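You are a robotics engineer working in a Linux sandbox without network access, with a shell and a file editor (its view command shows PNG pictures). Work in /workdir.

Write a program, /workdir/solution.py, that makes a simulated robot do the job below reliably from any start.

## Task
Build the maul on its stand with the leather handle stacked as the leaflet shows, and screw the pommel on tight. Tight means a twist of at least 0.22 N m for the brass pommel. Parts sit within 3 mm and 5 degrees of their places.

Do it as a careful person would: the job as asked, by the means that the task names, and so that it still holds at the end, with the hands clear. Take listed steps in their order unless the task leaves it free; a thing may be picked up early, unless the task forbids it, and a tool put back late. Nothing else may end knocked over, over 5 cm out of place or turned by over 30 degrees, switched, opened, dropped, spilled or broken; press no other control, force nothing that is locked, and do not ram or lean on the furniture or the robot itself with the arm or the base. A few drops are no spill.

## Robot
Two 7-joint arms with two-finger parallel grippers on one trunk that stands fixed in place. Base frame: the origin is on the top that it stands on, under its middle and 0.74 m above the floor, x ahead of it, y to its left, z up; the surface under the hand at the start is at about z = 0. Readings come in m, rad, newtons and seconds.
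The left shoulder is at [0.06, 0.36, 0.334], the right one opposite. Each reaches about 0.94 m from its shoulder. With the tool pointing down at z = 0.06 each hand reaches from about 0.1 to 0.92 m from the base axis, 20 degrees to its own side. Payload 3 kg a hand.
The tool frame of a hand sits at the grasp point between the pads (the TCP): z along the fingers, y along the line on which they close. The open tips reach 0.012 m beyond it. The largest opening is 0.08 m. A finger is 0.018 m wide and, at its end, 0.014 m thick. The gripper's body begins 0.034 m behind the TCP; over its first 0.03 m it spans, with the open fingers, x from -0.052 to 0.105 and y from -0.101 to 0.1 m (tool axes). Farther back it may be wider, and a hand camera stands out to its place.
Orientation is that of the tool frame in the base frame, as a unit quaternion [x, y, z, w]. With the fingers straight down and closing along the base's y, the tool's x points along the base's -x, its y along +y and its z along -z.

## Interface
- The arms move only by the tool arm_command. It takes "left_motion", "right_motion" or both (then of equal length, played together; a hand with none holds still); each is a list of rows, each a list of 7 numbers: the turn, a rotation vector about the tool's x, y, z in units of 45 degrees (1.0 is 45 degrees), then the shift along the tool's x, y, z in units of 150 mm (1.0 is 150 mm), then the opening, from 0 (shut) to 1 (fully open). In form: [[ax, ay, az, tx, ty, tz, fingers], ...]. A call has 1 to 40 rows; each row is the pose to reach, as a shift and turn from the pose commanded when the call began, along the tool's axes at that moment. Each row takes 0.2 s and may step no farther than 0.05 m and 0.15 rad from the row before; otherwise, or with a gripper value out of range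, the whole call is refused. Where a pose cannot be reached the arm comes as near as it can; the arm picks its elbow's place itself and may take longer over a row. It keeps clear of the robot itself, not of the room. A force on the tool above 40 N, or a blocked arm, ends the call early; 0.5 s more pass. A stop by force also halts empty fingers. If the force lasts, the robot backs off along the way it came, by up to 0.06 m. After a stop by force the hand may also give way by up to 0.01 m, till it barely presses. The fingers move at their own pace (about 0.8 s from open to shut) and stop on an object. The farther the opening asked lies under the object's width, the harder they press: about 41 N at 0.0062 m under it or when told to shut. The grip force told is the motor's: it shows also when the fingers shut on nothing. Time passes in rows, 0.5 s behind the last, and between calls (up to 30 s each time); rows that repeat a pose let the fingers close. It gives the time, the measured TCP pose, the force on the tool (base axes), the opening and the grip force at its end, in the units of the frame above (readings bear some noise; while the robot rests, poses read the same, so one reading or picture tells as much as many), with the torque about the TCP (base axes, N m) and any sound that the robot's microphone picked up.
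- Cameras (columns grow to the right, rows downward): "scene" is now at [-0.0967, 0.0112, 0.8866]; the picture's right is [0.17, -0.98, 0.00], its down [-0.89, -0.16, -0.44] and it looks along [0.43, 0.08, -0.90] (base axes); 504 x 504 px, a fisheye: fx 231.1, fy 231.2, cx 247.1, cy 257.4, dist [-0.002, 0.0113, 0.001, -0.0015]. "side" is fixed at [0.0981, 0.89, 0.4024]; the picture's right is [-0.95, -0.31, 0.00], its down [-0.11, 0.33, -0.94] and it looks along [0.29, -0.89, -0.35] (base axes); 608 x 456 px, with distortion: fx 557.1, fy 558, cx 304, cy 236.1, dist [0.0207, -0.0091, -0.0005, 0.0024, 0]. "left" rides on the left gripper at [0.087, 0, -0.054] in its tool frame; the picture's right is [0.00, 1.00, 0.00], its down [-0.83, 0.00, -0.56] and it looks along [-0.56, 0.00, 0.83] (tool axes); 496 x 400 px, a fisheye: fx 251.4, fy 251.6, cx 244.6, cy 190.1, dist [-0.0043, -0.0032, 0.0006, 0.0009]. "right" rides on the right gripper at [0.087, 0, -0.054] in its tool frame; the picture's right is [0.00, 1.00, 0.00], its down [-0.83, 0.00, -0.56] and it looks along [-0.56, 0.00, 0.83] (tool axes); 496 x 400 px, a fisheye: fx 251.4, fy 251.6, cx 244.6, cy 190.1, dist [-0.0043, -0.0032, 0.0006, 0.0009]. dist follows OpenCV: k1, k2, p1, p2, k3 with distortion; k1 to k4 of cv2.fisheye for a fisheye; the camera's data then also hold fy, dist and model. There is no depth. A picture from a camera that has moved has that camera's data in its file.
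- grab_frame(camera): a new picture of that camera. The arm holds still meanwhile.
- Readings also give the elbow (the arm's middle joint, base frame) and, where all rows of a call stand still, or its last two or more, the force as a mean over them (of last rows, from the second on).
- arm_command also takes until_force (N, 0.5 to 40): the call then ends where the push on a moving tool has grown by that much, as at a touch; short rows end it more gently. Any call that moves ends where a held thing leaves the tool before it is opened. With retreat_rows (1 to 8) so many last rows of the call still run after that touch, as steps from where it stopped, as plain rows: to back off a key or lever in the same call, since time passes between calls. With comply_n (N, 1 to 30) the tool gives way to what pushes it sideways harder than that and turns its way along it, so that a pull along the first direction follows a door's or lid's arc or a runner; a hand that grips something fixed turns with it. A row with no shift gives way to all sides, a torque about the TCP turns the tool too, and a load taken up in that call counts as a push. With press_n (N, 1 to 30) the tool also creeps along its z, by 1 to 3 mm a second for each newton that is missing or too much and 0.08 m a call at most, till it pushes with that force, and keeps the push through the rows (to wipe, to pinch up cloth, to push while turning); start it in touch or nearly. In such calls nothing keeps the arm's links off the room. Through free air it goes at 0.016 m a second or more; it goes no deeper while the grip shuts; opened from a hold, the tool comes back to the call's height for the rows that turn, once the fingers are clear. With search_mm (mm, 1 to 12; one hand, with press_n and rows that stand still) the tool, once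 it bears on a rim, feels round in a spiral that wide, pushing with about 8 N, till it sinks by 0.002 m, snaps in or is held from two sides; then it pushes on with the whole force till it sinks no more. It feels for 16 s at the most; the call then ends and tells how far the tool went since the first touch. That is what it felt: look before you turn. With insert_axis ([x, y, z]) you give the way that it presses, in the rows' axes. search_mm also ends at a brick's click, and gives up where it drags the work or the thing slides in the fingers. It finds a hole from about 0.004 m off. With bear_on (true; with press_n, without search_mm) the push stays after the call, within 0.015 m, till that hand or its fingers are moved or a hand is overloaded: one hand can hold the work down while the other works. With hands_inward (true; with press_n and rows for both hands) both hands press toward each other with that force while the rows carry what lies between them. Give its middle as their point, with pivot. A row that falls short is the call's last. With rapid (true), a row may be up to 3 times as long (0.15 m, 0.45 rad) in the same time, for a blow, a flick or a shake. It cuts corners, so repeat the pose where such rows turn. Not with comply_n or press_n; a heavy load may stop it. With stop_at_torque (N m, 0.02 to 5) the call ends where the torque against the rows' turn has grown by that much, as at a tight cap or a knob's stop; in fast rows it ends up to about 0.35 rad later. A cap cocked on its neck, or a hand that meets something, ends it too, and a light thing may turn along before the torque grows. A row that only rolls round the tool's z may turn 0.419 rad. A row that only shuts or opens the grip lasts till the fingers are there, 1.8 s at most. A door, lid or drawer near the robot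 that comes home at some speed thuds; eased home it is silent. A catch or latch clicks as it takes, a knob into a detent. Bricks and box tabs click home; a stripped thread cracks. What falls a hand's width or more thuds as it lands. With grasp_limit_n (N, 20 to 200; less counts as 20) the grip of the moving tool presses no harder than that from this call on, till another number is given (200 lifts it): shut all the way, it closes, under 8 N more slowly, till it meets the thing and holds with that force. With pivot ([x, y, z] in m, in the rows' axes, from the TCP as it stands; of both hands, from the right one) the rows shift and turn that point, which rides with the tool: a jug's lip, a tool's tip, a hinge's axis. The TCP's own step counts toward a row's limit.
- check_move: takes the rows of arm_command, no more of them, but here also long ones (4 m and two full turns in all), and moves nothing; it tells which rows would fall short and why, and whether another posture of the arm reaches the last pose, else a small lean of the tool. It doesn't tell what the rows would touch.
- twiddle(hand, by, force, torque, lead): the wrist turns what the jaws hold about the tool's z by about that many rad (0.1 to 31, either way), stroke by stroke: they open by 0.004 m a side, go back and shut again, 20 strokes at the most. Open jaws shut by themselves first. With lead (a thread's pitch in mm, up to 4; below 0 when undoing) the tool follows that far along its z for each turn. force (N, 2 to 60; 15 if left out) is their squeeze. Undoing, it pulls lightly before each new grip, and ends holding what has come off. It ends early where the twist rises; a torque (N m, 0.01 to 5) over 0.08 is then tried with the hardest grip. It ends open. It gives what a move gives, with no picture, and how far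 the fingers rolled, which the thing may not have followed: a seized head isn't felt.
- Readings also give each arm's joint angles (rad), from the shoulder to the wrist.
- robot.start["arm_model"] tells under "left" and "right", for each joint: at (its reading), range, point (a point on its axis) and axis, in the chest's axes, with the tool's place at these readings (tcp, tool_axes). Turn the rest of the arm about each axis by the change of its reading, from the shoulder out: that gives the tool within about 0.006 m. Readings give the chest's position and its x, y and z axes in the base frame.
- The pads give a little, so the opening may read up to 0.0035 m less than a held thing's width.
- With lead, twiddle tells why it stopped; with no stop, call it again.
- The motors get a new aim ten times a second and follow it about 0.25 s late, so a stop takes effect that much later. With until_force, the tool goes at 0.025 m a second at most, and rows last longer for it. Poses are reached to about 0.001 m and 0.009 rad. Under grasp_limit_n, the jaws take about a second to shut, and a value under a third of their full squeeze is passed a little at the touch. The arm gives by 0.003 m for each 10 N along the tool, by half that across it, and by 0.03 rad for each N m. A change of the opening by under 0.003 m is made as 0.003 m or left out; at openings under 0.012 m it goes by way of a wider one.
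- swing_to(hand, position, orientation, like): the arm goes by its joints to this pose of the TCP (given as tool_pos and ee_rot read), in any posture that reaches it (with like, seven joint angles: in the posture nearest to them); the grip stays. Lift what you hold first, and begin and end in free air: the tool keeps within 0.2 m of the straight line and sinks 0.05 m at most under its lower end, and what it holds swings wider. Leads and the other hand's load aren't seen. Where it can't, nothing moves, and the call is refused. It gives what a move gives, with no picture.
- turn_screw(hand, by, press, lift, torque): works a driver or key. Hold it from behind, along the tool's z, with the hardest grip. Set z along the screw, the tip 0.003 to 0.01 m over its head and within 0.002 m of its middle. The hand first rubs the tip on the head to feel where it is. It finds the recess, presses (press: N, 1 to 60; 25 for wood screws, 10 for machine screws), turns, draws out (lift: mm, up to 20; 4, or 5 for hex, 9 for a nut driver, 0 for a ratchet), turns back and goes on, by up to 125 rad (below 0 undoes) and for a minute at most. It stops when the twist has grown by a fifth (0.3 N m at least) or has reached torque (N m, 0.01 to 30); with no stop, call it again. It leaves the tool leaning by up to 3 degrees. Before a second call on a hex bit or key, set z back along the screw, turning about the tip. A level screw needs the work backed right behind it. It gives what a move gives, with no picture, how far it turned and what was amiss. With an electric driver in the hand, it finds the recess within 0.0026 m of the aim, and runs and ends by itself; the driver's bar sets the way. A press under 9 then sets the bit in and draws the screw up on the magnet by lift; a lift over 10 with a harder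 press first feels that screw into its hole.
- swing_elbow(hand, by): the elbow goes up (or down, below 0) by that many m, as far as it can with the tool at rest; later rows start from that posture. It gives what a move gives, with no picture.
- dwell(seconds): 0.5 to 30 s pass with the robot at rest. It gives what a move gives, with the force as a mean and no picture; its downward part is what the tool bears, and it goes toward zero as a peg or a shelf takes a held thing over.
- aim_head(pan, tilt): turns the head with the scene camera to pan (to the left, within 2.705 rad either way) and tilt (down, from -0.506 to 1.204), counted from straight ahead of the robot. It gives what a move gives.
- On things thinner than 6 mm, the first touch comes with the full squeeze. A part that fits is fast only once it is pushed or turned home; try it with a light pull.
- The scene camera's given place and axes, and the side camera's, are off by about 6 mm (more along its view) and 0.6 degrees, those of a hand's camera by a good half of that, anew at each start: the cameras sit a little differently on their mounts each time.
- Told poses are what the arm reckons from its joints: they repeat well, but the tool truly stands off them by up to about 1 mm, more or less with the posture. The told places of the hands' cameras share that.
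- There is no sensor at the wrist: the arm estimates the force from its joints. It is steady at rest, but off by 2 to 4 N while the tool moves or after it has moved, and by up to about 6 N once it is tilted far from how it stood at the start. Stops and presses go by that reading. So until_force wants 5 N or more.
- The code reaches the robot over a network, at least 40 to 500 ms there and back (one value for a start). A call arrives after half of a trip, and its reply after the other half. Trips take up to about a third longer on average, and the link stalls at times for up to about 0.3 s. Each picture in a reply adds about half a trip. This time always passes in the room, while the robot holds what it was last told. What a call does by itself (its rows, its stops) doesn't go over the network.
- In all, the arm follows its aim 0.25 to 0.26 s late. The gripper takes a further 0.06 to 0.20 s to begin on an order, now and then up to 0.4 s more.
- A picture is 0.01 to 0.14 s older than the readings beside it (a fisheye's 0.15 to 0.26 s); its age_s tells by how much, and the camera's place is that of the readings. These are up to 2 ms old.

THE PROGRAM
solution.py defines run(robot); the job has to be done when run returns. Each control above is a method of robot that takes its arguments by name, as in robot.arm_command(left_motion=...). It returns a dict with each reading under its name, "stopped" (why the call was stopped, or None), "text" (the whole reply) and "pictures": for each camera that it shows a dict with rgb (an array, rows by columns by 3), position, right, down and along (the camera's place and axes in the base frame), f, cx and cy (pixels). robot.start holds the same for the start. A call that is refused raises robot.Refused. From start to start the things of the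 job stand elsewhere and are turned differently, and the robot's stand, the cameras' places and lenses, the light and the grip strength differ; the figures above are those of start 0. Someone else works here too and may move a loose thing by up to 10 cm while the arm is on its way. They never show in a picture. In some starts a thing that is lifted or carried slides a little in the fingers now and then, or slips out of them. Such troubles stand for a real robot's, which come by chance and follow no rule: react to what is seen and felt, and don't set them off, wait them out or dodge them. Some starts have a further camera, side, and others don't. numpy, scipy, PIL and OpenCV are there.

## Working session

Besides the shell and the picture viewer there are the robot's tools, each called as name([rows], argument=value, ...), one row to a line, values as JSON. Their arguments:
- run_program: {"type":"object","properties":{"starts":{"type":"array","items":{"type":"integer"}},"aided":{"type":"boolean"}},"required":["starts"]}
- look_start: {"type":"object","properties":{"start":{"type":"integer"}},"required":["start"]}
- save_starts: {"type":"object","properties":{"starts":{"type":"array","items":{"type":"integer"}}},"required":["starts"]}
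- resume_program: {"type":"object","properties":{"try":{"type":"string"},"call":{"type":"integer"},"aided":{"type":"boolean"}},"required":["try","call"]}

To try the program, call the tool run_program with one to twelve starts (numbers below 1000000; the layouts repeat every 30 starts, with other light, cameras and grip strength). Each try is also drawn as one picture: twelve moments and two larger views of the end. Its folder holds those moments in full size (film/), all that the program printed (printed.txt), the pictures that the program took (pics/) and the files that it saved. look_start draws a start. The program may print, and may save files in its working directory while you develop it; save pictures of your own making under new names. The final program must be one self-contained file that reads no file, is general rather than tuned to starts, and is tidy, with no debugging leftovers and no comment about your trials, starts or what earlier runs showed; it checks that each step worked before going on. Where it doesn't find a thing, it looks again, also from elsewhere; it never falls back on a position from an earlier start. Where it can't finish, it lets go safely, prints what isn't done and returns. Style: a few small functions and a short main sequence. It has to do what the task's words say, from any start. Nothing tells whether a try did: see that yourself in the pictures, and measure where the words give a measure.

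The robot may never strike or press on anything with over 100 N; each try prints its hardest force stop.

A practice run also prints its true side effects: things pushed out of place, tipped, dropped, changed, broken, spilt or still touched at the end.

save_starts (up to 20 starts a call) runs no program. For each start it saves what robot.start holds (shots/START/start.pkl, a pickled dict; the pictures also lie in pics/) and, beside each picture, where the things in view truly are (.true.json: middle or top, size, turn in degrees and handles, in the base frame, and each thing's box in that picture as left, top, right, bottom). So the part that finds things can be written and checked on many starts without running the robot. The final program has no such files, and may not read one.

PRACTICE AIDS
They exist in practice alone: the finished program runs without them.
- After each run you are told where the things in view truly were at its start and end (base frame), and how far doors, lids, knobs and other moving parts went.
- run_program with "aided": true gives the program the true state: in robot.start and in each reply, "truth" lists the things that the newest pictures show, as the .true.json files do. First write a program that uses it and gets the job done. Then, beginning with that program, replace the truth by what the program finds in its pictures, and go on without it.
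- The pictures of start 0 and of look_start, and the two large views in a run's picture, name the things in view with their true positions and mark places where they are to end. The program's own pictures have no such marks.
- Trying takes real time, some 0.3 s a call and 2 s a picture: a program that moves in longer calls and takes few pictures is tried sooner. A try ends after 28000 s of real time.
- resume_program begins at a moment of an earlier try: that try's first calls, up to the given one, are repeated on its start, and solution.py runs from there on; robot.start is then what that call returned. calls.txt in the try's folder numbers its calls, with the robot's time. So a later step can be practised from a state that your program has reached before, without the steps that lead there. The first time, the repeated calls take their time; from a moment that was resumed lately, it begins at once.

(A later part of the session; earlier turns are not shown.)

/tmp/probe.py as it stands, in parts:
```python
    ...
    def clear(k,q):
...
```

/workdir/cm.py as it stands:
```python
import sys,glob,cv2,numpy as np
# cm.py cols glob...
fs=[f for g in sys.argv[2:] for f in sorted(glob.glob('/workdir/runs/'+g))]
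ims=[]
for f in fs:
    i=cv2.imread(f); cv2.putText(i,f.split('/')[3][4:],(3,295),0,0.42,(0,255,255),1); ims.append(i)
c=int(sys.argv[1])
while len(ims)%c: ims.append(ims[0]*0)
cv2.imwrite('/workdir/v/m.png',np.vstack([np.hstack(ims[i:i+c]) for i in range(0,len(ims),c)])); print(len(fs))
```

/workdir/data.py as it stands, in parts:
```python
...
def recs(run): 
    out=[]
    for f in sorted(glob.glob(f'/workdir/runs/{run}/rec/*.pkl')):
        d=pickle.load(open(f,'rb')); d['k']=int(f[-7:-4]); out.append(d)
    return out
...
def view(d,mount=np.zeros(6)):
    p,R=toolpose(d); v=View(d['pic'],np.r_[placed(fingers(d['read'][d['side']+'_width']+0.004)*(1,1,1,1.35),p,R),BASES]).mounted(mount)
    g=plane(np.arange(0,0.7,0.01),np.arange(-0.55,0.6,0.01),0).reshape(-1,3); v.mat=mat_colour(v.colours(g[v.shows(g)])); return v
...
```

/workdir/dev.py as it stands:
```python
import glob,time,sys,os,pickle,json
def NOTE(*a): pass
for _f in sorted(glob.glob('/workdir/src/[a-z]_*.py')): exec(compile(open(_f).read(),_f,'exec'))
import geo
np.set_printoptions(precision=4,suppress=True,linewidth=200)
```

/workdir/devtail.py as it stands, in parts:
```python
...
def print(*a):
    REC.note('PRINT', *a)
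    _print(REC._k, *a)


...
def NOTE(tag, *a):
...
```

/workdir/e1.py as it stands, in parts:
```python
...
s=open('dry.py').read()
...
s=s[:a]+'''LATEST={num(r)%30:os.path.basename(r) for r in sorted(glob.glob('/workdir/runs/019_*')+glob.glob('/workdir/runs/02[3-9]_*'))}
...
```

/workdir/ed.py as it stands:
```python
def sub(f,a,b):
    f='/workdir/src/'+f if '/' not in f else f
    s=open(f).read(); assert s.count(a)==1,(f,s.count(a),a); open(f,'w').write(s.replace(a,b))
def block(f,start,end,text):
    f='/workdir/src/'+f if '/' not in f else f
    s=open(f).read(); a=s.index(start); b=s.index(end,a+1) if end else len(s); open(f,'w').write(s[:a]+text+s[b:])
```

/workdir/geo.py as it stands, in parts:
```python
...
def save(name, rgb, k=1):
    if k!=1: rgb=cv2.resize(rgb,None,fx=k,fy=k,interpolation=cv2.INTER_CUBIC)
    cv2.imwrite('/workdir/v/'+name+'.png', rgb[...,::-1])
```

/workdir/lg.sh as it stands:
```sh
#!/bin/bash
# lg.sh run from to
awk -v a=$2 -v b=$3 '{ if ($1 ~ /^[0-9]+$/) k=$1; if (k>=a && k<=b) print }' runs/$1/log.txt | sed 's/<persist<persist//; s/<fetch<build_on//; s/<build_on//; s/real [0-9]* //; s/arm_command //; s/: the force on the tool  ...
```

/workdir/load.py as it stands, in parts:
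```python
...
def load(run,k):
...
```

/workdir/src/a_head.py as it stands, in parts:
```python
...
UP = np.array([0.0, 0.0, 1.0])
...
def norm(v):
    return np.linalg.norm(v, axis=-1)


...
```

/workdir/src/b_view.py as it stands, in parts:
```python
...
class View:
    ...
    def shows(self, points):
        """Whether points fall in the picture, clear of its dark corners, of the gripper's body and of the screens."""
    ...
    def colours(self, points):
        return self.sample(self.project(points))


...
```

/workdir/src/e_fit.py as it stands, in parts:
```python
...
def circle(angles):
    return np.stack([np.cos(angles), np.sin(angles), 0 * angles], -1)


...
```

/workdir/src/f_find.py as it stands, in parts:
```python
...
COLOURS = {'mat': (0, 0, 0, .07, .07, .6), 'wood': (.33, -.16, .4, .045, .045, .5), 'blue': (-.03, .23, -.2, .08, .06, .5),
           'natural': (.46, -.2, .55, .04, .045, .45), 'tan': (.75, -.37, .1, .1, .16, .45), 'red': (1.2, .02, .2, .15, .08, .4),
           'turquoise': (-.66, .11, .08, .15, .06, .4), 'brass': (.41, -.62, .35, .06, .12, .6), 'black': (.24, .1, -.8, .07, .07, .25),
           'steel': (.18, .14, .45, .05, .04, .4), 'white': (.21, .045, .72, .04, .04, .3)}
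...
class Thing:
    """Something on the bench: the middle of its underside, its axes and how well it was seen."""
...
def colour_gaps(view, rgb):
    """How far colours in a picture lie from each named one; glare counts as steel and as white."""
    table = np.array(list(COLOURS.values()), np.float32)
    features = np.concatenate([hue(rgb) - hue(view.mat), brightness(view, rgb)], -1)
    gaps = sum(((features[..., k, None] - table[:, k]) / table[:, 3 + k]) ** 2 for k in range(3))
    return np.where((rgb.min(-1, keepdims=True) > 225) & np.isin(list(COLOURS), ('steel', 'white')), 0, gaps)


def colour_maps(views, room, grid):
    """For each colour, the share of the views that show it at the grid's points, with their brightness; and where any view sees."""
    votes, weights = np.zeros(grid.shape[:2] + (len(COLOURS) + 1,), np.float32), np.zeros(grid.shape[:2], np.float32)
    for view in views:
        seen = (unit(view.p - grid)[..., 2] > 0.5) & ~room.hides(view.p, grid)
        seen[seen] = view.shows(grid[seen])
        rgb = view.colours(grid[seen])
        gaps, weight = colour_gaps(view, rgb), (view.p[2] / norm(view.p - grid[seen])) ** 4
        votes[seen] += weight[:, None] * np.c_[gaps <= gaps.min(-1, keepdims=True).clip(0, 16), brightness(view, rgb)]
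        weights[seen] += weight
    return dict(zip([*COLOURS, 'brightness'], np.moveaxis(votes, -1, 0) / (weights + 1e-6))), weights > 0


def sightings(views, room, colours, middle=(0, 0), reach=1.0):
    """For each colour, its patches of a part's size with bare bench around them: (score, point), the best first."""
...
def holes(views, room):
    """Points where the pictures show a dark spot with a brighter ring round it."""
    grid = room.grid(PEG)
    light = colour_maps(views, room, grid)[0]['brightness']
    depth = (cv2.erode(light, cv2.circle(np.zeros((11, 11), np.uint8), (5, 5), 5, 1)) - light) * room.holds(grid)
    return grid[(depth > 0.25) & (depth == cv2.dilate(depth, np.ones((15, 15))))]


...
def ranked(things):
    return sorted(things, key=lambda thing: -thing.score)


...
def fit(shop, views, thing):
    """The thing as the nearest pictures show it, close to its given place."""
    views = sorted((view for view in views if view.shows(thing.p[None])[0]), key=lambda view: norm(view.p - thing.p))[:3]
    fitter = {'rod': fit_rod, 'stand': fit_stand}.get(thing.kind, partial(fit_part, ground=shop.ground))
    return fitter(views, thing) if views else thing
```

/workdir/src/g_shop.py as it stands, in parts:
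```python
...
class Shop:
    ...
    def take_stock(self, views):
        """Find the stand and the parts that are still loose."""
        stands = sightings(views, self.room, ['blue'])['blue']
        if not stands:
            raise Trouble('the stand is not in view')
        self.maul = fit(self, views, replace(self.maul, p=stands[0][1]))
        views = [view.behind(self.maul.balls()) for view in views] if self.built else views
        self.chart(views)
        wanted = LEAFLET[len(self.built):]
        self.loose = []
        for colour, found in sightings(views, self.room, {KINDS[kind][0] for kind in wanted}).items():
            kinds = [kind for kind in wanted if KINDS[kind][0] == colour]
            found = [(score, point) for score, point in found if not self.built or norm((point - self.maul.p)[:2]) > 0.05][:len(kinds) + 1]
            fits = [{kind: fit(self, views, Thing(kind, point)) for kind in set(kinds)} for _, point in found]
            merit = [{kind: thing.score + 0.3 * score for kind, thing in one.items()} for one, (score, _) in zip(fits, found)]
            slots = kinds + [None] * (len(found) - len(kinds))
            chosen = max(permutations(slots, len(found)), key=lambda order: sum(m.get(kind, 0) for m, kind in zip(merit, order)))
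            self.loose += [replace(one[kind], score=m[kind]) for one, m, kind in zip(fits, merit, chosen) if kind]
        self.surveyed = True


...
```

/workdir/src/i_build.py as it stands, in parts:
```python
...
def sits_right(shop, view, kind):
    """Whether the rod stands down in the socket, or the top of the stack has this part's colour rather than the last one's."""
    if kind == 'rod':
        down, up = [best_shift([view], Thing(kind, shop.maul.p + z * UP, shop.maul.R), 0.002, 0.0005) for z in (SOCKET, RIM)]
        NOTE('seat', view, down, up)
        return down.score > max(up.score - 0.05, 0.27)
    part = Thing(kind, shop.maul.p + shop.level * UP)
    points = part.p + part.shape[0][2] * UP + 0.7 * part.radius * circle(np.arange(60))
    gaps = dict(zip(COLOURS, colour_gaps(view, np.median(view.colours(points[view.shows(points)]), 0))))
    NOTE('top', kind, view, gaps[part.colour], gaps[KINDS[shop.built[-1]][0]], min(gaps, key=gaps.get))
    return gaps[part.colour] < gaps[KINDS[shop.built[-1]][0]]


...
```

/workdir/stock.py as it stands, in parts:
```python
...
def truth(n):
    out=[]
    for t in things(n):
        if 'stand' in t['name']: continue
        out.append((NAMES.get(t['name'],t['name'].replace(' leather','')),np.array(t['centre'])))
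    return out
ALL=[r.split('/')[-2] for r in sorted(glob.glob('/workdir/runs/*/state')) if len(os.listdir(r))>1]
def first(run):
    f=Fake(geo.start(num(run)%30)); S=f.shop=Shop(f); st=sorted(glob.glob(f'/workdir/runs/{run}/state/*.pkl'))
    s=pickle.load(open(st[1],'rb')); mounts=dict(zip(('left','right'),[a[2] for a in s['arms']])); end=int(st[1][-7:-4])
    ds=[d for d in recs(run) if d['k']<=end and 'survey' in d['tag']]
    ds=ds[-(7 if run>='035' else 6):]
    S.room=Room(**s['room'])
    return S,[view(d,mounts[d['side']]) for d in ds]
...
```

```bash
cd /workdir && cat > e_tmp.py <<'E'
from ed import *
open('src/f_find.py','a').write('''

def washed_out(shop, views, kind):
    """The disc of that kind, if any, among the unknown things with a hole: sheen may hide the colour of a leaning one."""
    known, discs = np.array([thing.p for thing in [shop.maul, *shop.loose]]), []
    for point in holes(views, shop.room):
        if norm((known - point)[:, :2]).min() > 0.025:
            disc = fit(shop, views, Thing(kind, point))
            gaps = top_colour(min(views, key=lambda view: norm(view.p - point) + ~view.shows(point[None])[0]), disc)
            NOTE('hole', disc, gaps[disc.colour] ** 0.5)
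            discs.append(replace(disc, score=disc.score + 0.25 - 0.04 * gaps[disc.colour] ** 0.5))
    return [disc for disc in ranked(discs)[:1] if disc.score > 0.5]
''')
sub('f_find.py','''def colour_maps(''','''def top_colour(view, part):
    """How far the colour of a part's top lies from each named one."""
    points = part.p + part.shape[0][2] * part.axis + 0.7 * part.radius * circle(np.arange(60)) @ part.R.T
    seen = view.shows(points)
    return dict(zip(COLOURS, colour_gaps(view, np.median(view.colours(points[seen | ~seen.any()]), 0))))


def colour_maps(''')
block('i_build.py','''    points = part.p + part.shape[0][2] * UP''','''    NOTE('top',''','''    gaps = top_colour(view, part)
''')
sub('g_shop.py','''            self.loose += [replace(one[kind], score=m[kind]) for one, m, kind in zip(fits, merit, chosen) if kind]
''','''            self.loose += [replace(one[kind], score=m[kind]) for one, m, kind in zip(fits, merit, chosen) if m.get(kind, -1) > 0.5 * ('disc' in str(kind))]
        for kind in wanted:
            if 'disc' in kind and sum(thing.kind == kind for thing in self.loose) < wanted.count(kind):
                self.loose += washed_out(self, views, kind)
''')
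E
python e_tmp.py && cat > hol.py <<'E'
from stock import *
for run in ALL[int(sys.argv[1])::int(sys.argv[2])]:
    S,V=first(run); s=pickle.load(open(sorted(glob.glob(f'/workdir/runs/{run}/state/*.pkl'))[1],'rb'))
    mk=lambda t:Thing(**{k:v for k,v in t.items() if k in Thing.__dataclass_fields__})
    L=[mk(t) for t in s['loose']]; S.maul=mk(s['maul']); S.heights=s['heights']; T=truth(num(run))
    log=[]; dev.NOTE=lambda tag,d,g:log.append((d,g))
    S.loose=[t for t in L if 'disc' not in t.kind]; out=[]
    for kind in ('black disc','tan disc','natural disc'):
        log.clear(); washed_out(S,V,kind)
        for d,g in log:
            m=[k for k,c in T if norm((d.p-c)[:2])<0.02]
            out.append((run,kind,m[0] if m else 'junk',d.p[:2].round(2).tolist(),round(np.degrees(d.tilt)),round(d.score,2),round(float(g),1)))
    pickle.dump(out,open(f'/tmp/hol_{run}.pkl','wb'))
E
rm -f /tmp/hol_*.pkl; (timeout 560 python hol.py 0 2 > /tmp/s0.txt & timeout 560 python hol.py 1 2 > /tmp/s1.txt; wait); cat /tmp/s0.txt /tmp/s1.txt; python - <<'E'
import pickle,glob,numpy as np
from collections import defaultdict
O=[o for f in glob.glob('/tmp/hol_*.pkl') for o in pickle.load(open(f,'rb'))]; print(len(glob.glob('/tmp/hol_*.pkl')))
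by=defaultdict(list)
for o in O: by[o[1],o[2]].append(o)
for k in sorted(by):
    X=np.array([o[5:] for o in by[k]]); m=X[:,0]+.25-.04*X[:,1]
    print(k,len(X),'edge',np.percentile(X[:,0],[0,50,100]).round(2),'col',np.percentile(X[:,1],[0,50,100]).round(1),'merit',np.percentile(m,[0,5,50,95,100]).round(2))
print([o for o in O if o[0]=='035_start185' and o[4]>10])
E
```

```text
62
('black disc', 'black disc') 114 edge [0.51 0.61 0.7 ] col [0.1 0.6 3.1] merit [0.72 0.76 0.84 0.91 0.93]
('black disc', 'head') 15 edge [0.24 0.29 0.32] col [4.2 5.9 7.3] merit [0.26 0.27 0.3  0.36 0.39]
('black disc', 'junk') 81 edge [0.13 0.31 0.51] col [ 0.6  4.8 12.4] merit [0.13 0.19 0.34 0.65 0.71]
('black disc', 'natural disc') 130 edge [0.49 0.6  0.76] col [6.1 7.5 8.2] merit [0.44 0.47 0.54 0.65 0.7 ]
('black disc', 'tan disc') 189 edge [0.5  0.6  0.68] col [ 7.2 11.1 13.4] merit [0.22 0.31 0.41 0.55 0.62]
('natural disc', 'black disc') 114 edge [0.51 0.61 0.7 ] col [ 8.1  9.3 10. ] merit [0.39 0.42 0.5  0.56 0.58]
('natural disc', 'head') 15 edge [0.24 0.29 0.32] col [6.1 8.1 9.4] merit [0.16 0.17 0.24 0.29 0.32]
('natural disc', 'junk') 81 edge [0.13 0.31 0.51] col [ 2.9 10.1 15.3] merit [-0.11 -0.08  0.25  0.42  0.47]
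('natural disc', 'natural disc') 130 edge [0.49 0.6  0.76] col [0.  0.4 3.9] merit [0.7  0.75 0.83 0.92 1.  ]
('natural disc', 'tan disc') 189 edge [0.5  0.6  0.68] col [ 3.5  9.3 12.7] merit [0.25 0.36 0.48 0.67 0.75]
('tan disc', 'black disc') 114 edge [0.51 0.61 0.7 ] col [5.8 6.2 6.6] merit [0.5  0.55 0.61 0.68 0.71]
('tan disc', 'head') 15 edge [0.24 0.29 0.32] col [5.3 6.1 6.5] merit [0.25 0.27 0.31 0.33 0.35]
('tan disc', 'junk') 81 edge [0.13 0.31 0.51] col [0.8 6.  9.2] merit [0.07 0.11 0.35 0.63 0.68]
('tan disc', 'natural disc') 130 edge [0.49 0.6  0.76] col [2.9 3.2 4.8] merit [0.62 0.64 0.72 0.81 0.88]
('tan disc', 'tan disc') 189 edge [0.5  0.6  0.68] col [0.2 0.7 3.4] merit [0.69 0.75 0.82 0.89 0.91]
[('035_start185', 'black disc', 'tan disc', [0.22, 0.52], 22, np.float64(0.64), 7.9), ('035_start185', 'black disc', 'black disc', [0.22, 0.47], 31, np.float64(0.6), 3.1), ('035_start185', 'tan disc', 'tan disc', [0.22, 0.52], 22, np.float64(0.64), 3.4), ('035_start185', 'tan disc', 'black disc', [0.22, 0.47], 31, np.float64(0.6), 6.0), ('035_start185', 'natural disc', 'tan disc', [0.22, 0.52], 22, np.float64(0.64), 4.0), ('035_start185', 'natural disc', 'black disc', [0.22, 0.47], 31, np.float64(0.6), 8.9)]
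```

```bash
cd /workdir && python - <<'E'
import pickle,glob,numpy as np
O=[o for f in glob.glob('/tmp/hol_*.pkl') for o in pickle.load(open(f,'rb'))]
for o in O:
    if o[2]=='junk' and o[5]+.25-.04*o[6]>0.52: print(o,round(o[5]+.25-.04*o[6],2))
E
```

```text
('019_start3', 'tan disc', 'junk', [0.61, 0.32], 0, np.float64(0.42), 1.2) 0.62
('019_start3', 'tan disc', 'junk', [0.61, 0.32], 0, np.float64(0.42), 1.2) 0.62
('024_start36', 'tan disc', 'junk', [0.62, 0.44], 0, np.float64(0.41), 1.1) 0.62
('024_start41', 'black disc', 'junk', [0.71, 0.64], 37, np.float64(0.41), 3.2) 0.53
('023_start8', 'tan disc', 'junk', [0.62, 0.39], 0, np.float64(0.39), 1.6) 0.58
('026_start56', 'tan disc', 'junk', [0.64, 0.49], 0, np.float64(0.37), 1.7) 0.55
('031_start128', 'tan disc', 'junk', [0.61, 0.43], 0, np.float64(0.46), 0.8) 0.68
('019_start2', 'tan disc', 'junk', [0.61, 0.42], 0, np.float64(0.38), 1.3) 0.58
('029_start84', 'black disc', 'junk', [0.63, -0.27], 0, np.float64(0.43), 0.8) 0.65
('024_start48', 'tan disc', 'junk', [0.61, 0.42], 0, np.float64(0.4), 1.1) 0.61
('029_start76', 'black disc', 'junk', [0.62, -0.2], 0, np.float64(0.44), 1.0) 0.65
('029_start106', 'black disc', 'junk', [0.63, -0.21], 0, np.float64(0.4), 1.1) 0.61
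('023_start23', 'tan disc', 'junk', [0.64, 0.38], 0, np.float64(0.43), 2.0) 0.6
('026_start89', 'black disc', 'junk', [0.63, -0.22], 0, np.float64(0.49), 1.2) 0.69
('031_start137', 'black disc', 'junk', [0.58, -0.2], 28, np.float64(0.5), 1.1) 0.71
('025_start52', 'black disc', 'junk', [0.58, -0.21], 0, np.float64(0.36), 0.8) 0.58
('025_start52', 'black disc', 'junk', [0.66, -0.2], 38, np.float64(0.51), 4.0) 0.6
('035_start192', 'tan disc', 'junk', [0.61, 0.42], 0, np.float64(0.42), 1.5) 0.61
('031_start148', 'tan disc', 'junk', [0.62, 0.33], 0, np.float64(0.42), 1.4) 0.61
('025_start45', 'tan disc', 'junk', [0.61, 0.32], 0, np.float64(0.44), 1.8) 0.62
('023_start17', 'tan disc', 'junk', [0.56, 0.42], 0, np.float64(0.42), 1.0) 0.63
('025_start55', 'black disc', 'junk', [0.63, -0.21], 0, np.float64(0.48), 1.0) 0.69
('035_start186', 'tan disc', 'junk', [0.57, 0.49], 0, np.float64(0.48), 1.7) 0.66
('035_start186', 'tan disc', 'junk', [0.61, 0.42], 0, np.float64(0.38), 1.8) 0.56
('035_start186', 'tan disc', 'junk', [0.62, 0.44], 0, np.float64(0.44), 1.5) 0.63
('025_start50', 'tan disc', 'junk', [0.63, 0.43], 0, np.float64(0.42), 2.3) 0.58
('035_start183', 'black disc', 'junk', [0.75, 0.16], 0, np.float64(0.44), 0.6) 0.67
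('019_start21', 'tan disc', 'junk', [0.61, 0.42], 0, np.float64(0.42), 1.1) 0.63
('019_start21', 'tan disc', 'junk', [0.61, 0.42], 0, np.float64(0.41), 1.3) 0.61
```

```bash
cd /workdir && cat > e_tmp.py <<'E'
from ed import *
sub('f_find.py',"score=disc.score + 0.25 - 0.04 * gaps[disc.colour] ** 0.5))","score=disc.score - 0.02 * gaps[disc.colour] ** 0.5))")
sub('f_find.py',"[:1] if disc.score > 0.5]","[:1] if disc.score > 0.45]")
E
python e_tmp.py; cat > hol2.py <<'E'
from stock import *
for run in ALL[int(sys.argv[1])::int(sys.argv[2])]:
    S,V=first(run); s=pickle.load(open(sorted(glob.glob(f'/workdir/runs/{run}/state/*.pkl'))[1],'rb')); S.heights=s['heights']; T=truth(num(run)); out=[]; lo=1
    for colour,found in sightings(V,S.room,['black','tan','natural']).items():
        for sc,pt in found:
            d=fit(S,V,Thing(colour+' disc',pt)); m=[k for k,c in T if norm((d.p-c)[:2])<0.02]
            if m==[d.kind]: lo=min(lo,d.score+.3*sc)
            else: out.append((colour,m,d.p[:2].round(2).tolist(),round(float(d.score+.3*sc),2)))
    print(run,'%.2f'%lo,out,flush=True)
E
(python hol2.py 0 2 > /tmp/s0.txt & python hol2.py 1 2 > /tmp/s1.txt; wait); sort /tmp/s0.txt /tmp/s1.txt | cut -c1-250
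```

```text
019_start0 0.83 [('black', [], [0.02, 0.01], 0.53), ('black', [], [0.68, 0.63], 0.44), ('tan', [], [0.69, 0.46], 0.41), ('tan', [], [0.62, 0.34], 0.44)]
019_start1 0.81 [('black', [], [0.02, 0.01], 0.46), ('tan', [], [0.69, 0.51], 0.46)]
019_start16 0.79 [('tan', [], [0.69, 0.51], 0.43), ('tan', [], [0.62, 0.39], 0.45)]
019_start2 0.85 [('black', [], [0.06, -0.0], 0.4), ('tan', [], [0.68, 0.51], 0.38), ('tan', [], [0.61, 0.4], 0.43)]
019_start21 0.82 [('black', [], [0.03, 0.02], 0.54), ('tan', [], [0.69, 0.52], 0.4), ('tan', [], [0.59, 0.55], 0.35)]
019_start3 0.89 [('black', [], [0.06, -0.0], 0.43), ('tan', [], [0.69, 0.41], 0.4), ('tan', [], [0.56, 0.43], 0.49)]
019_start4 0.81 [('black', [], [0.02, 0.01], 0.51), ('black', [], [0.67, 0.66], 0.42), ('tan', [], [0.68, 0.51], 0.37)]
019_start5 0.75 [('tan', [], [0.69, 0.51], 0.43), ('tan', [], [0.62, 0.53], 0.35)]
023_start10 0.82 [('black', [], [0.02, 0.01], 0.48), ('tan', [], [0.69, 0.51], 0.48), ('tan', [], [0.58, 0.52], 0.38)]
023_start14 0.80 [('black', [], [0.06, -0.01], 0.39), ('tan', [], [0.69, 0.51], 0.38), ('tan', [], [0.62, 0.4], 0.41)]
023_start17 0.84 [('black', [], [0.02, 0.0], 0.49), ('tan', [], [0.64, 0.51], 0.41), ('tan', [], [0.56, 0.39], 0.45)]
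023_start19 0.82 [('black', [], [0.02, -0.01], 0.58), ('tan', [], [0.68, 0.31], 0.4), ('tan', [], [0.62, 0.19], 0.44)]
023_start23 0.74 [('tan', [], [0.66, 0.4], 0.51), ('tan', ['rod'], [0.58, 0.38], 0.56)]
023_start24 0.83 [('black', [], [0.02, -0.0], 0.51), ('tan', [], [0.69, 0.46], 0.42), ('tan', [], [0.62, 0.34], 0.43)]
023_start5 0.76 [('tan', [], [0.69, 0.51], 0.49), ('tan', [], [0.61, 0.39], 0.46)]
023_start8 0.78 [('black', [], [0.03, -0.01], 0.51), ('tan', [], [0.69, 0.51], 0.43)]
024_start36 0.81 [('black', [], [0.06, -0.0], 0.41), ('black', [], [0.68, 0.67], 0.4), ('tan', [], [0.71, 0.49], 0.44), ('tan', [], [0.56, 0.48], 0.49)]
024_start37 0.83 [('tan', [], [0.69, 0.51], 0.48), ('tan', [], [0.61, 0.54], 0.37)]
024_start39 0.82 [('black', [], [0.68, 0.67], 0.42), ('tan', [], [0.69, 0.51], 0.42), ('tan', [], [0.61, 0.39], 0.44)]
024_start41 0.82 [('black', [], [0.02, 0.01], 0.54), ('tan', [], [0.69, 0.51], 0.44), ('tan', [], [0.62, 0.39], 0.47)]
024_start42 0.78 [('tan', [], [0.69, 0.51], 0.44), ('tan', [], [0.61, 0.39], 0.47)]
024_start43 0.83 [('black', [], [0.02, 0.0], 0.51), ('tan', [], [0.62, 0.39], 0.41), ('tan', [], [0.69, 0.51], 0.34)]
024_start45 0.85 [('black', [], [0.02, 0.0], 0.5), ('tan', [], [0.69, 0.41], 0.47), ('tan', [], [0.62, 0.29], 0.48)]
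024_start48 0.83 [('tan', [], [0.68, 0.51], 0.39), ('tan', [], [0.61, 0.39], 0.44)]
025_start42 0.76 [('tan', [], [0.69, 0.51], 0.44), ('tan', [], [0.62, 0.39], 0.47)]
025_start45 0.84 [('black', [], [0.02, 0.01], 0.5), ('tan', [], [0.69, 0.41], 0.46), ('tan', [], [0.62, 0.29], 0.49)]
025_start50 0.81 [('tan', [], [0.68, 0.51], 0.41)]
025_start52 0.82 [('tan', [], [0.68, 0.51], 0.43), ('tan', [], [0.62, 0.39], 0.46)]
025_start55 0.85 [('black', [], [0.03, -0.02], 0.5), ('black', [], [0.7, 0.65], 0.4), ('tan', [], [0.69, 0.51], 0.37), ('tan', [], [0.62, 0.39], 0.43)]
025_start57 0.83 [('black', [], [0.02, -0.01], 0.58), ('tan', [], [0.64, 0.47], 0.4), ('tan', [], [0.55, 0.35], 0.46)]
025_start58 0.76 [('black', [], [0.06, -0.0], 0.41), ('tan', [], [0.69, 0.41], 0.39), ('tan', [], [0.61, 0.29], 0.42)]
025_start59 0.81 [('tan', [], [0.69, 0.51], 0.42), ('tan', [], [0.62, 0.39], 0.46)]
026_start38 0.82 [('tan', [], [0.69, 0.51], 0.44), ('tan', [], [0.59, 0.55], 0.38)]
026_start46 0.79 [('tan', [], [0.68, 0.51], 0.4), ('tan', [], [0.61, 0.39], 0.45)]
026_start47 0.78 [('tan', [], [0.64, 0.51], 0.39), ('tan', [], [0.56, 0.39], 0.46)]
026_start51 0.81 [('tan', [], [0.69, 0.51], 0.45), ('tan', [], [0.61, 0.41], 0.46)]
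026_start54 0.75 [('tan', [], [0.69, 0.46], 0.38), ('tan', [], [0.62, 0.34], 0.39)]
026_start56 0.80 [('black', [], [0.05, -0.01], 0.36), ('tan', [], [0.59, 0.52], 0.47), ('tan', [], [0.67, 0.49], 0.49)]
026_start88 0.84 [('black', [], [0.06, -0.0], 0.39), ('tan', [], [0.69, 0.41], 0.4), ('tan', [], [0.61, 0.31], 0.42)]
026_start89 0.78 [('black', [], [0.02, -0.01], 0.5), ('black', [], [0.02, 0.0], 0.54), ('tan', [], [0.68, 0.51], 0.44), ('tan', [], [0.61, 0.39], 0.43)]
029_start106 0.81 [('black', [], [0.03, -0.0], 0.56), ('tan', [], [0.69, 0.51], 0.48)]
029_start107 0.87 [('black', [], [0.06, -0.01], 0.37), ('tan', [], [0.64, 0.51], 0.53), ('tan', [], [0.57, 0.39], 0.45)]
029_start49 0.81 [('tan', [], [0.69, 0.32], 0.47), ('tan', [], [0.62, 0.19], 0.41)]
029_start68 0.80 []
029_start76 0.80 [('black', [], [0.02, -0.0], 0.58), ('tan', [], [0.68, 0.51], 0.42), ('tan', [], [0.6, 0.4], 0.45)]
029_start77 0.77 [('black', [], [0.02, -0.0], 0.55), ('tan', [], [0.64, 0.51], 0.43), ('tan', [], [0.57, 0.39], 0.52)]
029_start78 0.77 [('tan', [], [0.69, 0.51], 0.39), ('tan', [], [0.61, 0.39], 0.45)]
029_start84 0.79 [('tan', [], [0.69, 0.46], 0.41), ('tan', [], [0.62, 0.34], 0.43)]
031_start128 0.85 [('tan', [], [0.69, 0.51], 0.43), ('tan', [], [0.59, 0.54], 0.35)]
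031_start136 0.77 [('tan', [], [0.68, 0.51], 0.39), ('tan', [], [0.61, 0.4], 0.49)]
031_start137 0.88 [('black', [], [0.03, -0.0], 0.55), ('tan', [], [0.65, 0.52], 0.44), ('tan', [], [0.56, 0.39], 0.51)]
031_start138 0.84 [('black', [], [0.03, -0.01], 0.46), ('tan', [], [0.69, 0.51], 0.41), ('tan', [], [0.62, 0.39], 0.42)]
031_start139 0.85 [('black', [], [0.06, 0.01], 0.41), ('tan', [], [0.67, 0.31], 0.47), ('tan', [], [0.61, 0.19], 0.45)]
031_start144 0.78 [('tan', [], [0.68, 0.46], 0.46), ('tan', [], [0.62, 0.34], 0.47)]
031_start148 0.83 [('black', [], [0.02, -0.01], 0.51), ('tan', [], [0.69, 0.39], 0.49), ('tan', [], [0.61, 0.31], 0.46)]
031_start166 0.81 [('tan', [], [0.68, 0.51], 0.4), ('tan', [], [0.62, 0.39], 0.45)]
035_start183 0.84 [('black', [], [0.06, -0.01], 0.39), ('tan', [], [0.68, 0.41], 0.37), ('tan', [], [0.61, 0.29], 0.41)]
035_start185 0.82 [('black', [], [0.03, 0.02], 0.34), ('tan', [], [0.69, 0.49], 0.49), ('tan', [], [0.6, 0.41], 0.47)]
035_start186 0.78 [('black', [], [0.03, -0.0], 0.5), ('tan', [], [0.71, 0.49], 0.48), ('tan', [], [0.6, 0.41], 0.48)]
035_start191 0.86 [('tan', [], [0.69, 0.51], 0.5), ('tan', [], [0.62, 0.39], 0.46)]
035_start192 0.80 [('black', [], [0.03, 0.01], 0.48), ('tan', [], [0.69, 0.49], 0.41), ('tan', [], [0.62, 0.39], 0.45)]
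035_start193 0.88 [('black', [], [0.06, -0.01], 0.33), ('tan', [], [0.71, 0.5], 0.46), ('tan', [], [0.62, 0.39], 0.49)]
```

```bash
cd /workdir && ./lg.sh 035_start186 38 52 260; cat runs/035_start186/printed.txt; echo; cat runs/035_start183/printed.txt; ./lg.sh 035_start183 318 365 200 | grep -v dwell
```

```text
38 t=71.5 swing_to left swing_straight<swing<take_up<look_at<calibrate<prepare [0.3542, 0.0658, 0.1346] w 0.08 F [1.1, 2.2, 2.2] q [-0.442, 0.017, 1.22, 2.679, -0.04, 0.456, -0.499]   
39 t=72.9 dwell right take_up<look_at<calibrate<prepare [0.4297, -0.3239, 0.4239] w 0.08 F [1.1, -0.3, 1.3] q   {'seconds': 0.5} 
40 PIC left look<look_at<calibrate<prepare
41 t=76.0 swing_to left swing_straight<swing<take_up<look_at<calibrate<prepare [0.4054, 0.0465, 0.1149] w 0.08 F [0.9, 1.8, 1.7] q [0.286, 0.41, 0.429, 2.131, -0.079, 1.133, 0.253]   
42 t=77.4 dwell right take_up<look_at<calibrate<prepare [0.4297, -0.3239, 0.4239] w 0.08 F [0.9, -0.3, 1.1] q   {'seconds': 0.5} 
43 PIC left look<look_at<calibrate<prepare
44 t=80.8 swing_to left swing_straight<swing<take_up<look_at<calibrate<prepare [0.3596, 0.086, 0.1343] w 0.08 F [-0.1, 1.2, 3.6] q [-0.239, -0.031, 0.991, 2.71, 0.059, 0.449, 1.482] ('OFF', [-0.39, -0.04, 1.15, 2.71, 0.08, 0.45, 1.47])  
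45 t=82.1 dwell right take_up<look_at<calibrate<prepare [0.4297, -0.3239, 0.4239] w 0.08 F [0.7, -0.3, 1.3] q   {'seconds': 0.5} 
46 PIC left look<look_at<calibrate<prepare
47 t=85.7 swing_to left swing_straight<swing<take_up<look_at<calibrate<prepare [0.3628, 0.0749, 0.1337] w 0.08 F [0.1, 1.3, 2.8] q [-0.187, 0.012, 0.939, 2.681, -0.019, 0.452, 0.506] ('OFF', [0.77, 0.01, -0.01, 2.68, 0.0, 0.46, 0.49])  
PRINT the left arm stopped on its way
48 t=87.0 swing_to left swing_straight<swing<take_up<look_at<calibrate<prepare [0.347, 0.0783, 0.1345] w 0.08 F [0.7, 1.1, 1.5] q [-0.051, -0.07, 0.845, 2.805, -0.101, 0.251, 0.637]   
49 t=88.4 dwell right take_up<look_at<calibrate<prepare [0.4297, -0.3239, 0.4239] w 0.08 F [0.9, 0.2, 1.5] q   {'seconds': 0.5} 
50 PIC left look<look_at<calibrate<prepare
   NOTE 50 calib left [-1.482 -0.016  2.056  2.526  4.457 -2.29 ] [stand p[ 0.352   0.0806 -0.    ] tilt0.0 sc0.69 err[ 1.  -0.6  0.5]] [0.667 0.721 0.686 0.699]
STEP 50 build_on rod
51 t=109.6 swing_to left swing_straight<swing<take_up<approach<pick [0.4993, 0.182, 0.2639] w 0.08 F [-0.2, 0.4, 1.9] q [0.012, -0.192, 0.394, 2.496, -0.019, 0.71, 0.361]   
52 t=112.2 swing_to left swing_straight<swing<take_up<approach<pick [0.4812, 0.4573, 0.2079] w 0.08 F [0.2, 1.1, 0.5] q [-0.258, 0.037, 0.075, 2.325, -0.129, 1.147, -0.059] ('OFF', [-0.08, 0.04, -0.11, 2.32, -0.12, 1.15, -0.07])  
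47 the left arm stopped on its way
432 The maul is built and its pommel is tight.
calls 434 real 1145 cpu 61

361 the turquoise spacer does not go on; trying again
513 The maul is built and its pommel is tight.
calls 515 real 1412 cpu 69
318 t=537.1 left move<pick [0.2664, 0.2843, 0.105] w 0.031 F [-0.7, 0.6, -2.2] q    
319 t=539.6 swing_to left swing_straight<swing<take_up<present<put_on [0.3577, 0.0272, 0.194] w 0.031 F [-4.7, -2.7, -4.5] q [0.351, 0.312, 0.354, 2.065, 0.267, 1.47, 0.426]   
320 t=541.7 swing_to left swing_straight<swing<take_up<present<put_on [0.3442, -0.0718, 0.248] w 0.031 F [-3.5, -2.4, -3.7] q [0.545, 0.4, 0.278, 1.805, 0.426, 1.618, 0.618]   
322 PIC left look<measure<put_on
   NOTE 322 measure left [turquoise spacer p[ 0.3412 -0.0716  0.2385] tilt2.8 sc0.45 err[-1.3 -0.4  1. ]] [stand p[ 0.3044 -0.0693  0.    ] tilt0.0 sc0.51 err[-7.4  1.3  0.5]]
   NOTE 322 prior [turquoise spacer p[ 0.3415 -0.0716  0.2394] tilt0.1 sc0.82 err[-1.5 -0.4  0.1]]
323 t=545.5 left move<reach<put_on [0.3072, -0.0704, 0.2507] w 0.031 F [-3.8, -1.4, -3.3] q    
324 t=546.6 left move<put_on [0.3071, -0.0701, 0.2403] w 0.031 F [-3.2, -0.8, -3.6] q    
325 t=548.5 left move<put_on [0.3074, -0.07, 0.2349] w 0.031 F [-2.9, -1.7, -2.3] q   {'until_force': 6} stopped in row 6 (left hand)
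   NOTE 325 lowered turquoise spacer [  0.238  -0.453 225.17 ] [-2.9 -1.7 -2.3]
326 t=549.6 left move<put_on [0.309, -0.0697, 0.2407] w 0.031 F [-5.0, -0.6, -3.2] q    
327 t=551.5 left move<put_on [0.3099, -0.0688, 0.2349] w 0.031 F [-3.5, -1.2, -2.1] q   {'until_force': 6} stopped in row 5 (left hand)
   NOTE 327 lowered turquoise spacer [  2.738   0.747 225.17 ] [-3.5 -1.2 -2.1]
328 t=552.6 left move<put_on [0.3081, -0.0679, 0.241] w 0.031 F [-3.2, -1.6, -3.2] q    
329 t=554.5 left move<put_on [0.3083, -0.0677, 0.235] w 0.031 F [-2.4, -2.2, -1.7] q   {'until_force': 6} stopped in row 6 (left hand)
   NOTE 329 lowered turquoise spacer [  1.138   1.847 225.27 ] [-2.4 -2.2 -1.7]
330 t=555.6 left move<put_on [0.3058, -0.0675, 0.2406] w 0.031 F [-2.3, -2.3, -3.7] q    
331 t=557.6 left move<put_on [0.3061, -0.0675, 0.2346] w 0.031 F [-1.8, -1.8, -3.4] q   {'until_force': 6} stopped in row 6 (left hand)
   NOTE 331 lowered turquoise spacer [ -1.062   2.047 224.87 ] [-1.8 -1.8 -3.4]
332 t=558.7 left move<put_on [0.3037, -0.0696, 0.2406] w 0.031 F [-3.8, -3.2, -3.7] q    
333 t=560.6 left move<put_on [0.3046, -0.0703, 0.2348] w 0.031 F [-4.0, -2.5, -3.1] q   {'until_force': 6} stopped in row 6 (left hand)
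   NOTE 333 lowered turquoise spacer [ -2.562  -0.753 225.07 ] [-4.  -2.5 -3.1]
334 t=561.8 left move<put_on [0.306, -0.0707, 0.2411] w 0.031 F [-3.8, -2.1, -4.8] q    
335 t=563.5 left move<put_on [0.3061, -0.0712, 0.2347] w 0.031 F [-3.3, -2.2, -2.5] q   {'until_force': 6} stopped in row 5 (left hand)
   NOTE 335 lowered turquoise spacer [ -1.062  -1.653 224.97 ] [-3.3 -2.2 -2.5]
336 t=564.6 left move<put_on [0.3082, -0.0718, 0.2411] w 0.031 F [-3.7, -2.2, -3.8] q    
337 t=566.5 left move<put_on [0.3083, -0.0722, 0.2349] w 0.031 F [-3.6, -2.3, -2.6] q   {'until_force': 6} stopped in row 6 (left hand)
   NOTE 337 lowered turquoise spacer [  1.138  -2.653 225.17 ] [-3.6 -2.3 -2.6]
338 t=567.7 left move<put_on [0.3072, -0.0689, 0.2411] w 0.031 F [-3.6, -1.3, -4.0] q    
339 t=569.6 left move<put_on [0.3068, -0.0691, 0.2349] w 0.031 F [-3.4, -1.7, -3.2] q   {'until_force': 6} stopped in row 6 (left hand)
   NOTE 339 lowered turquoise spacer [ -0.362   0.447 225.17 ] [-3.4 -1.7 -3.2]
340 t=570.7 left move<reach<put_on [0.3071, -0.0699, 0.2494] w 0.031 F [-4.1, -1.3, -3.2] q    
341 t=572.0 swing_to left swing_straight<swing<take_up<present<put_on [0.3514, -0.0736, 0.2499] w 0.031 F [-4.0, -1.5, -4.5] q [0.539, 0.387, 0.283, 1.806, 0.405, 1.587, 0.625]   
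343 PIC left look<measure<put_on
   NOTE 343 measure left [turquoise spacer p[ 0.3486 -0.0734  0.2403] tilt0.0 sc0.42 err[-0.6  0.4  0.2]] [stand p[ 0.3078 -0.0732  0.    ] tilt0.0 sc0.46 err[-10.8   5.2   0.5]]
   NOTE 343 prior [turquoise spacer p[ 0.3485 -0.0734  0.2403] tilt0.1 sc0.45 err[-0.5  0.4  0.2]]
344 t=575.1 left move<reach<put_on [0.3104, -0.0736, 0.2494] w 0.031 F [-2.4, -1.3, -4.2] q    
345 t=576.2 left move<put_on [0.3108, -0.0735, 0.2407] w 0.031 F [-2.9, -2.1, -3.4] q    
346 t=578.2 left move<put_on [0.3108, -0.0739, 0.2348] w 0.031 F [-2.6, -2.7, -3.2] q   {'until_force': 6} stopped in row 6 (left hand)
   NOTE 346 lowered turquoise spacer [  0.277  -0.43  225.147] [-2.6 -2.7 -3.2]
347 t=579.3 left move<put_on [0.3134, -0.0731, 0.241] w 0.031 F [-3.2, -2.2, -3.4] q    
348 t=581.2 left move<put_on [0.3134, -0.0733, 0.2344] w 0.031 F [-3.5, -2.5, -2.8] q   {'until_force': 6} stopped in row 6 (left hand)
   NOTE 348 lowered turquoise spacer [  2.877   0.17  224.747] [-3.5 -2.5 -2.8]
349 t=582.3 left move<put_on [0.3117, -0.0711, 0.2406] w 0.031 F [-4.0, -1.9, -2.8] q    
350 t=584.3 left move<put_on [0.3115, -0.0713, 0.2343] w 0.031 F [-2.2, -3.5, -2.2] q   {'until_force': 6} stopped in row 6 (left hand)
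   NOTE 350 lowered turquoise spacer [  0.977   2.17  224.647] [-2.2 -3.5 -2.2]
351 t=585.5 left move<put_on [0.3089, -0.0713, 0.2409] w 0.031 F [-2.7, -1.9, -3.1] q    
352 t=587.4 left move<put_on [0.3092, -0.0713, 0.2343] w 0.031 F [-2.6, -2.0, -2.8] q   {'until_force': 6} stopped in row 6 (left hand)
   NOTE 352 lowered turquoise spacer [ -1.323   2.17  224.647] [-2.6 -2.  -2.8]
353 t=588.6 left move<put_on [0.3079, -0.073, 0.2408] w 0.031 F [-3.3, -1.7, -4.4] q    
354 t=590.5 left move<put_on [0.3082, -0.0731, 0.2343] w 0.031 F [-3.4, -1.8, -4.1] q   {'until_force': 6} stopped in row 6 (left hand)
   NOTE 354 lowered turquoise spacer [ -2.323   0.37  224.647] [-3.4 -1.8 -4.1]
355 t=591.7 left move<put_on [0.3089, -0.0754, 0.2407] w 0.031 F [-2.5, -2.9, -4.0] q    
356 t=593.5 left move<put_on [0.3089, -0.0756, 0.2344] w 0.031 F [-3.3, -2.0, -3.3] q   {'until_force': 6} stopped in row 6 (left hand)
   NOTE 356 lowered turquoise spacer [ -1.623  -2.13  224.747] [-3.3 -2.  -3.3]
357 t=594.6 left move<put_on [0.3122, -0.0753, 0.2401] w 0.031 F [-2.9, -2.5, -3.0] q    
358 t=596.6 left move<put_on [0.3122, -0.0755, 0.2341] w 0.031 F [-3.0, -2.2, -2.9] q   {'until_force': 6} stopped in row 6 (left hand)
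   NOTE 358 lowered turquoise spacer [  1.677  -2.03  224.447] [-3.  -2.2 -2.9]
359 t=597.7 left move<put_on [0.3103, -0.0741, 0.2406] w 0.031 F [-3.1, -2.1, -4.0] q    
360 t=599.5 left move<put_on [0.3104, -0.0741, 0.2341] w 0.031 F [-3.2, -1.2, -2.5] q   {'until_force': 6} stopped in row 5 (left hand)
   NOTE 360 lowered turquoise spacer [ -0.123  -0.63  224.447] [-3.2 -1.2 -2.5]
361 t=600.7 left move<reach<put_on [0.3101, -0.0728, 0.2496] w 0.031 F [-3.8, -2.1, -4.1] q    
PRINT the turquoise spacer does not go on; trying again
362 t=602.0 left move<let_go [0.31, -0.0731, 0.2902] w 0.031 F [-3.2, -0.9, -3.8] q    
363 t=604.8 swing_to left swing_straight<swing<take_up<set_down<let_go [0.4728, 0.1634, 0.2398] w 0.031 F [-3.0, -3.0, -2.5] q [0.18, 0.216, 0.25, 2.009, 0.023, 1.527, 0.119]   
364 t=607.1 swing_to left swing_straight<swing<take_up<set_down<let_go [0.4122, 0.0798, 0.0767] w 0.031 F [-2.9, -1.5, -4.1] q [0.553, 0.602, 0.154, 1.927, -0.134, 1.419, 0.012]   
```

```bash
cd /workdir && grep "NOTE.*measure" runs/035_start183/log.txt | sed 's/.*NOTE//' | cut -c1-200; python cm.py 4 '035_start183/crops/30*_measure_10.png' '035_start183/crops/322_measure_10.png' '035_start183/crops/343_measure_10.png' '035_start183/crops/39*_measure_10.png' '035_start183/crops/40*_measure_10.png'; cp v/m.png v/m2.png; python - <<'E'
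from data import *
ims=[cv2.resize(d['pic']['rgb'],None,fx=1.5,fy=1.5,interpolation=cv2.INTER_CUBIC) for d in recs('035_start183') if d['k'] in(322,343)]
geo.save('m',np.hstack(ims))
E
```

```text
 80 measure right [rod p[ 0.3462 -0.0748  0.0406] tilt0.1 sc0.51 err[ 1.1 -0.2 -1.1]] [stand p[ 0.2963 -0.0688  0.    ] tilt0.0 sc0.76 err[0.7 0.8 0.5]]
 100 measure left [head p[ 0.3419 -0.1011  0.2402] tilt0.3 sc0.59 err[ 0.3  0.2 -1.2]] [stand p[ 0.2975 -0.0687  0.    ] tilt0.0 sc0.59 err[-0.5  0.7  0.5]]
 120 measure left [bolster p[ 0.3432 -0.0849  0.2399] tilt0.4 sc0.53 err[-1.1 -0.1 -1.4]] [stand p[ 0.2975 -0.0687  0.    ] tilt0.0 sc0.60 err[-0.5  0.7  0.5]]
 144 measure right [black disc p[ 0.3412 -0.0615  0.2351] tilt1.2 sc0.62 err[-0.3  0.5  1. ]] [stand p[ 0.2973 -0.0689  0.    ] tilt0.0 sc0.69 err[-0.3  0.9  0.5]]
 163 measure right [turquoise spacer p[ 0.3322 -0.0402  0.2399] tilt0.3 sc0.48 err[-0.2  0.2  0.6]] [stand p[ 0.2972 -0.0686  0.    ] tilt0.0 sc0.61 err[-0.2  0.6  0.5]]
 183 measure right [tan disc p[ 0.3409 -0.0609  0.2384] tilt1.6 sc0.55 err[-0.  -0.1  0.7]] [stand p[ 0.2975 -0.0688  0.    ] tilt0.0 sc0.64 err[-0.5  0.8  0.5]]
 203 measure left [natural disc p[ 0.3421 -0.0733  0.2412] tilt0.1 sc0.54 err[-0.1  0.3 -2.1]] [stand p[ 0.2975 -0.0687  0.    ] tilt0.0 sc0.54 err[-0.5  0.7  0.5]]
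 223 measure right [red spacer p[ 0.3419 -0.0608  0.2389] tilt0.1 sc0.57 err[0.1 0.8 1.6]] [stand p[ 0.2974 -0.0684  0.    ] tilt0.0 sc0.62 err[-0.4  0.4  0.5]]
 242 measure right [tan disc p[ 0.3321 -0.04    0.2395] tilt0.4 sc0.55 err[-0.1 -0.1  1.6]] [stand p[ 0.2975 -0.0685  0.    ] tilt0.0 sc0.59 err[-0.5  0.5  0.5]]
 261 measure right [red spacer p[ 0.3319 -0.0395  0.2397] tilt0.2 sc0.56 err[0.1 0.5 0.8]] [stand p[ 0.297  -0.0685  0.    ] tilt0.0 sc0.65 err[-0.   0.5  0.5]]
 281 measure right [natural disc p[ 0.3386 -0.0492  0.2383] tilt0.3 sc0.56 err[0.4 0.2 1.8]] [stand p[ 0.297  -0.0682  0.    ] tilt0.0 sc0.59 err[0.  0.2 0.5]]
 301 measure left [tan disc p[ 0.3336 -0.0948  0.2399] tilt0.2 sc0.48 err[-0.6  0.8  0.2]] [stand p[ 0.2971 -0.0685  0.    ] tilt0.0 sc0.51 err[-0.1  0.5  0.5]]
 322 measure left [turquoise spacer p[ 0.3412 -0.0716  0.2385] tilt2.8 sc0.45 err[-1.3 -0.4  1. ]] [stand p[ 0.3044 -0.0693  0.    ] tilt0.0 sc0.51 err[-7.4  1.3  0.5]]
 343 measure left [turquoise spacer p[ 0.3486 -0.0734  0.2403] tilt0.0 sc0.42 err[-0.6  0.4  0.2]] [stand p[ 0.3078 -0.0732  0.    ] tilt0.0 sc0.46 err[-10.8   5.2   0.5]]
 408 measure left [turquoise spacer p[ 0.3423 -0.0728  0.2386] tilt0.2 sc0.48 err[-1.3 -0.2  0.9]] [stand p[ 0.2971 -0.0685  0.    ] tilt0.0 sc0.51 err[-0.1  0.5  0.5]]
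 427 measure left [black disc p[ 0.3422 -0.0734  0.24  ] tilt0.1 sc0.49 err[-0.2  0.4  0.1]] [stand p[ 0.2971 -0.0691  0.    ] tilt0.0 sc0.64 err[-0.1  1.1  0.5]]
 447 measure right [washer p[ 0.3412 -0.0617  0.2403] tilt1.4 sc0.64 err[-0.3  0.7 -0.8]] [stand p[ 0.2969 -0.0687  0.    ] tilt0.0 sc0.54 err[0.1 0.7 0.5]]
 467 measure right [pommel p[ 0.3396 -0.0488  0.2388] tilt1.6 sc0.55] [stand p[ 0.2968 -0.0684  0.    ] tilt0.0 sc0.57 err[0.2 0.4 0.5]]
4
```

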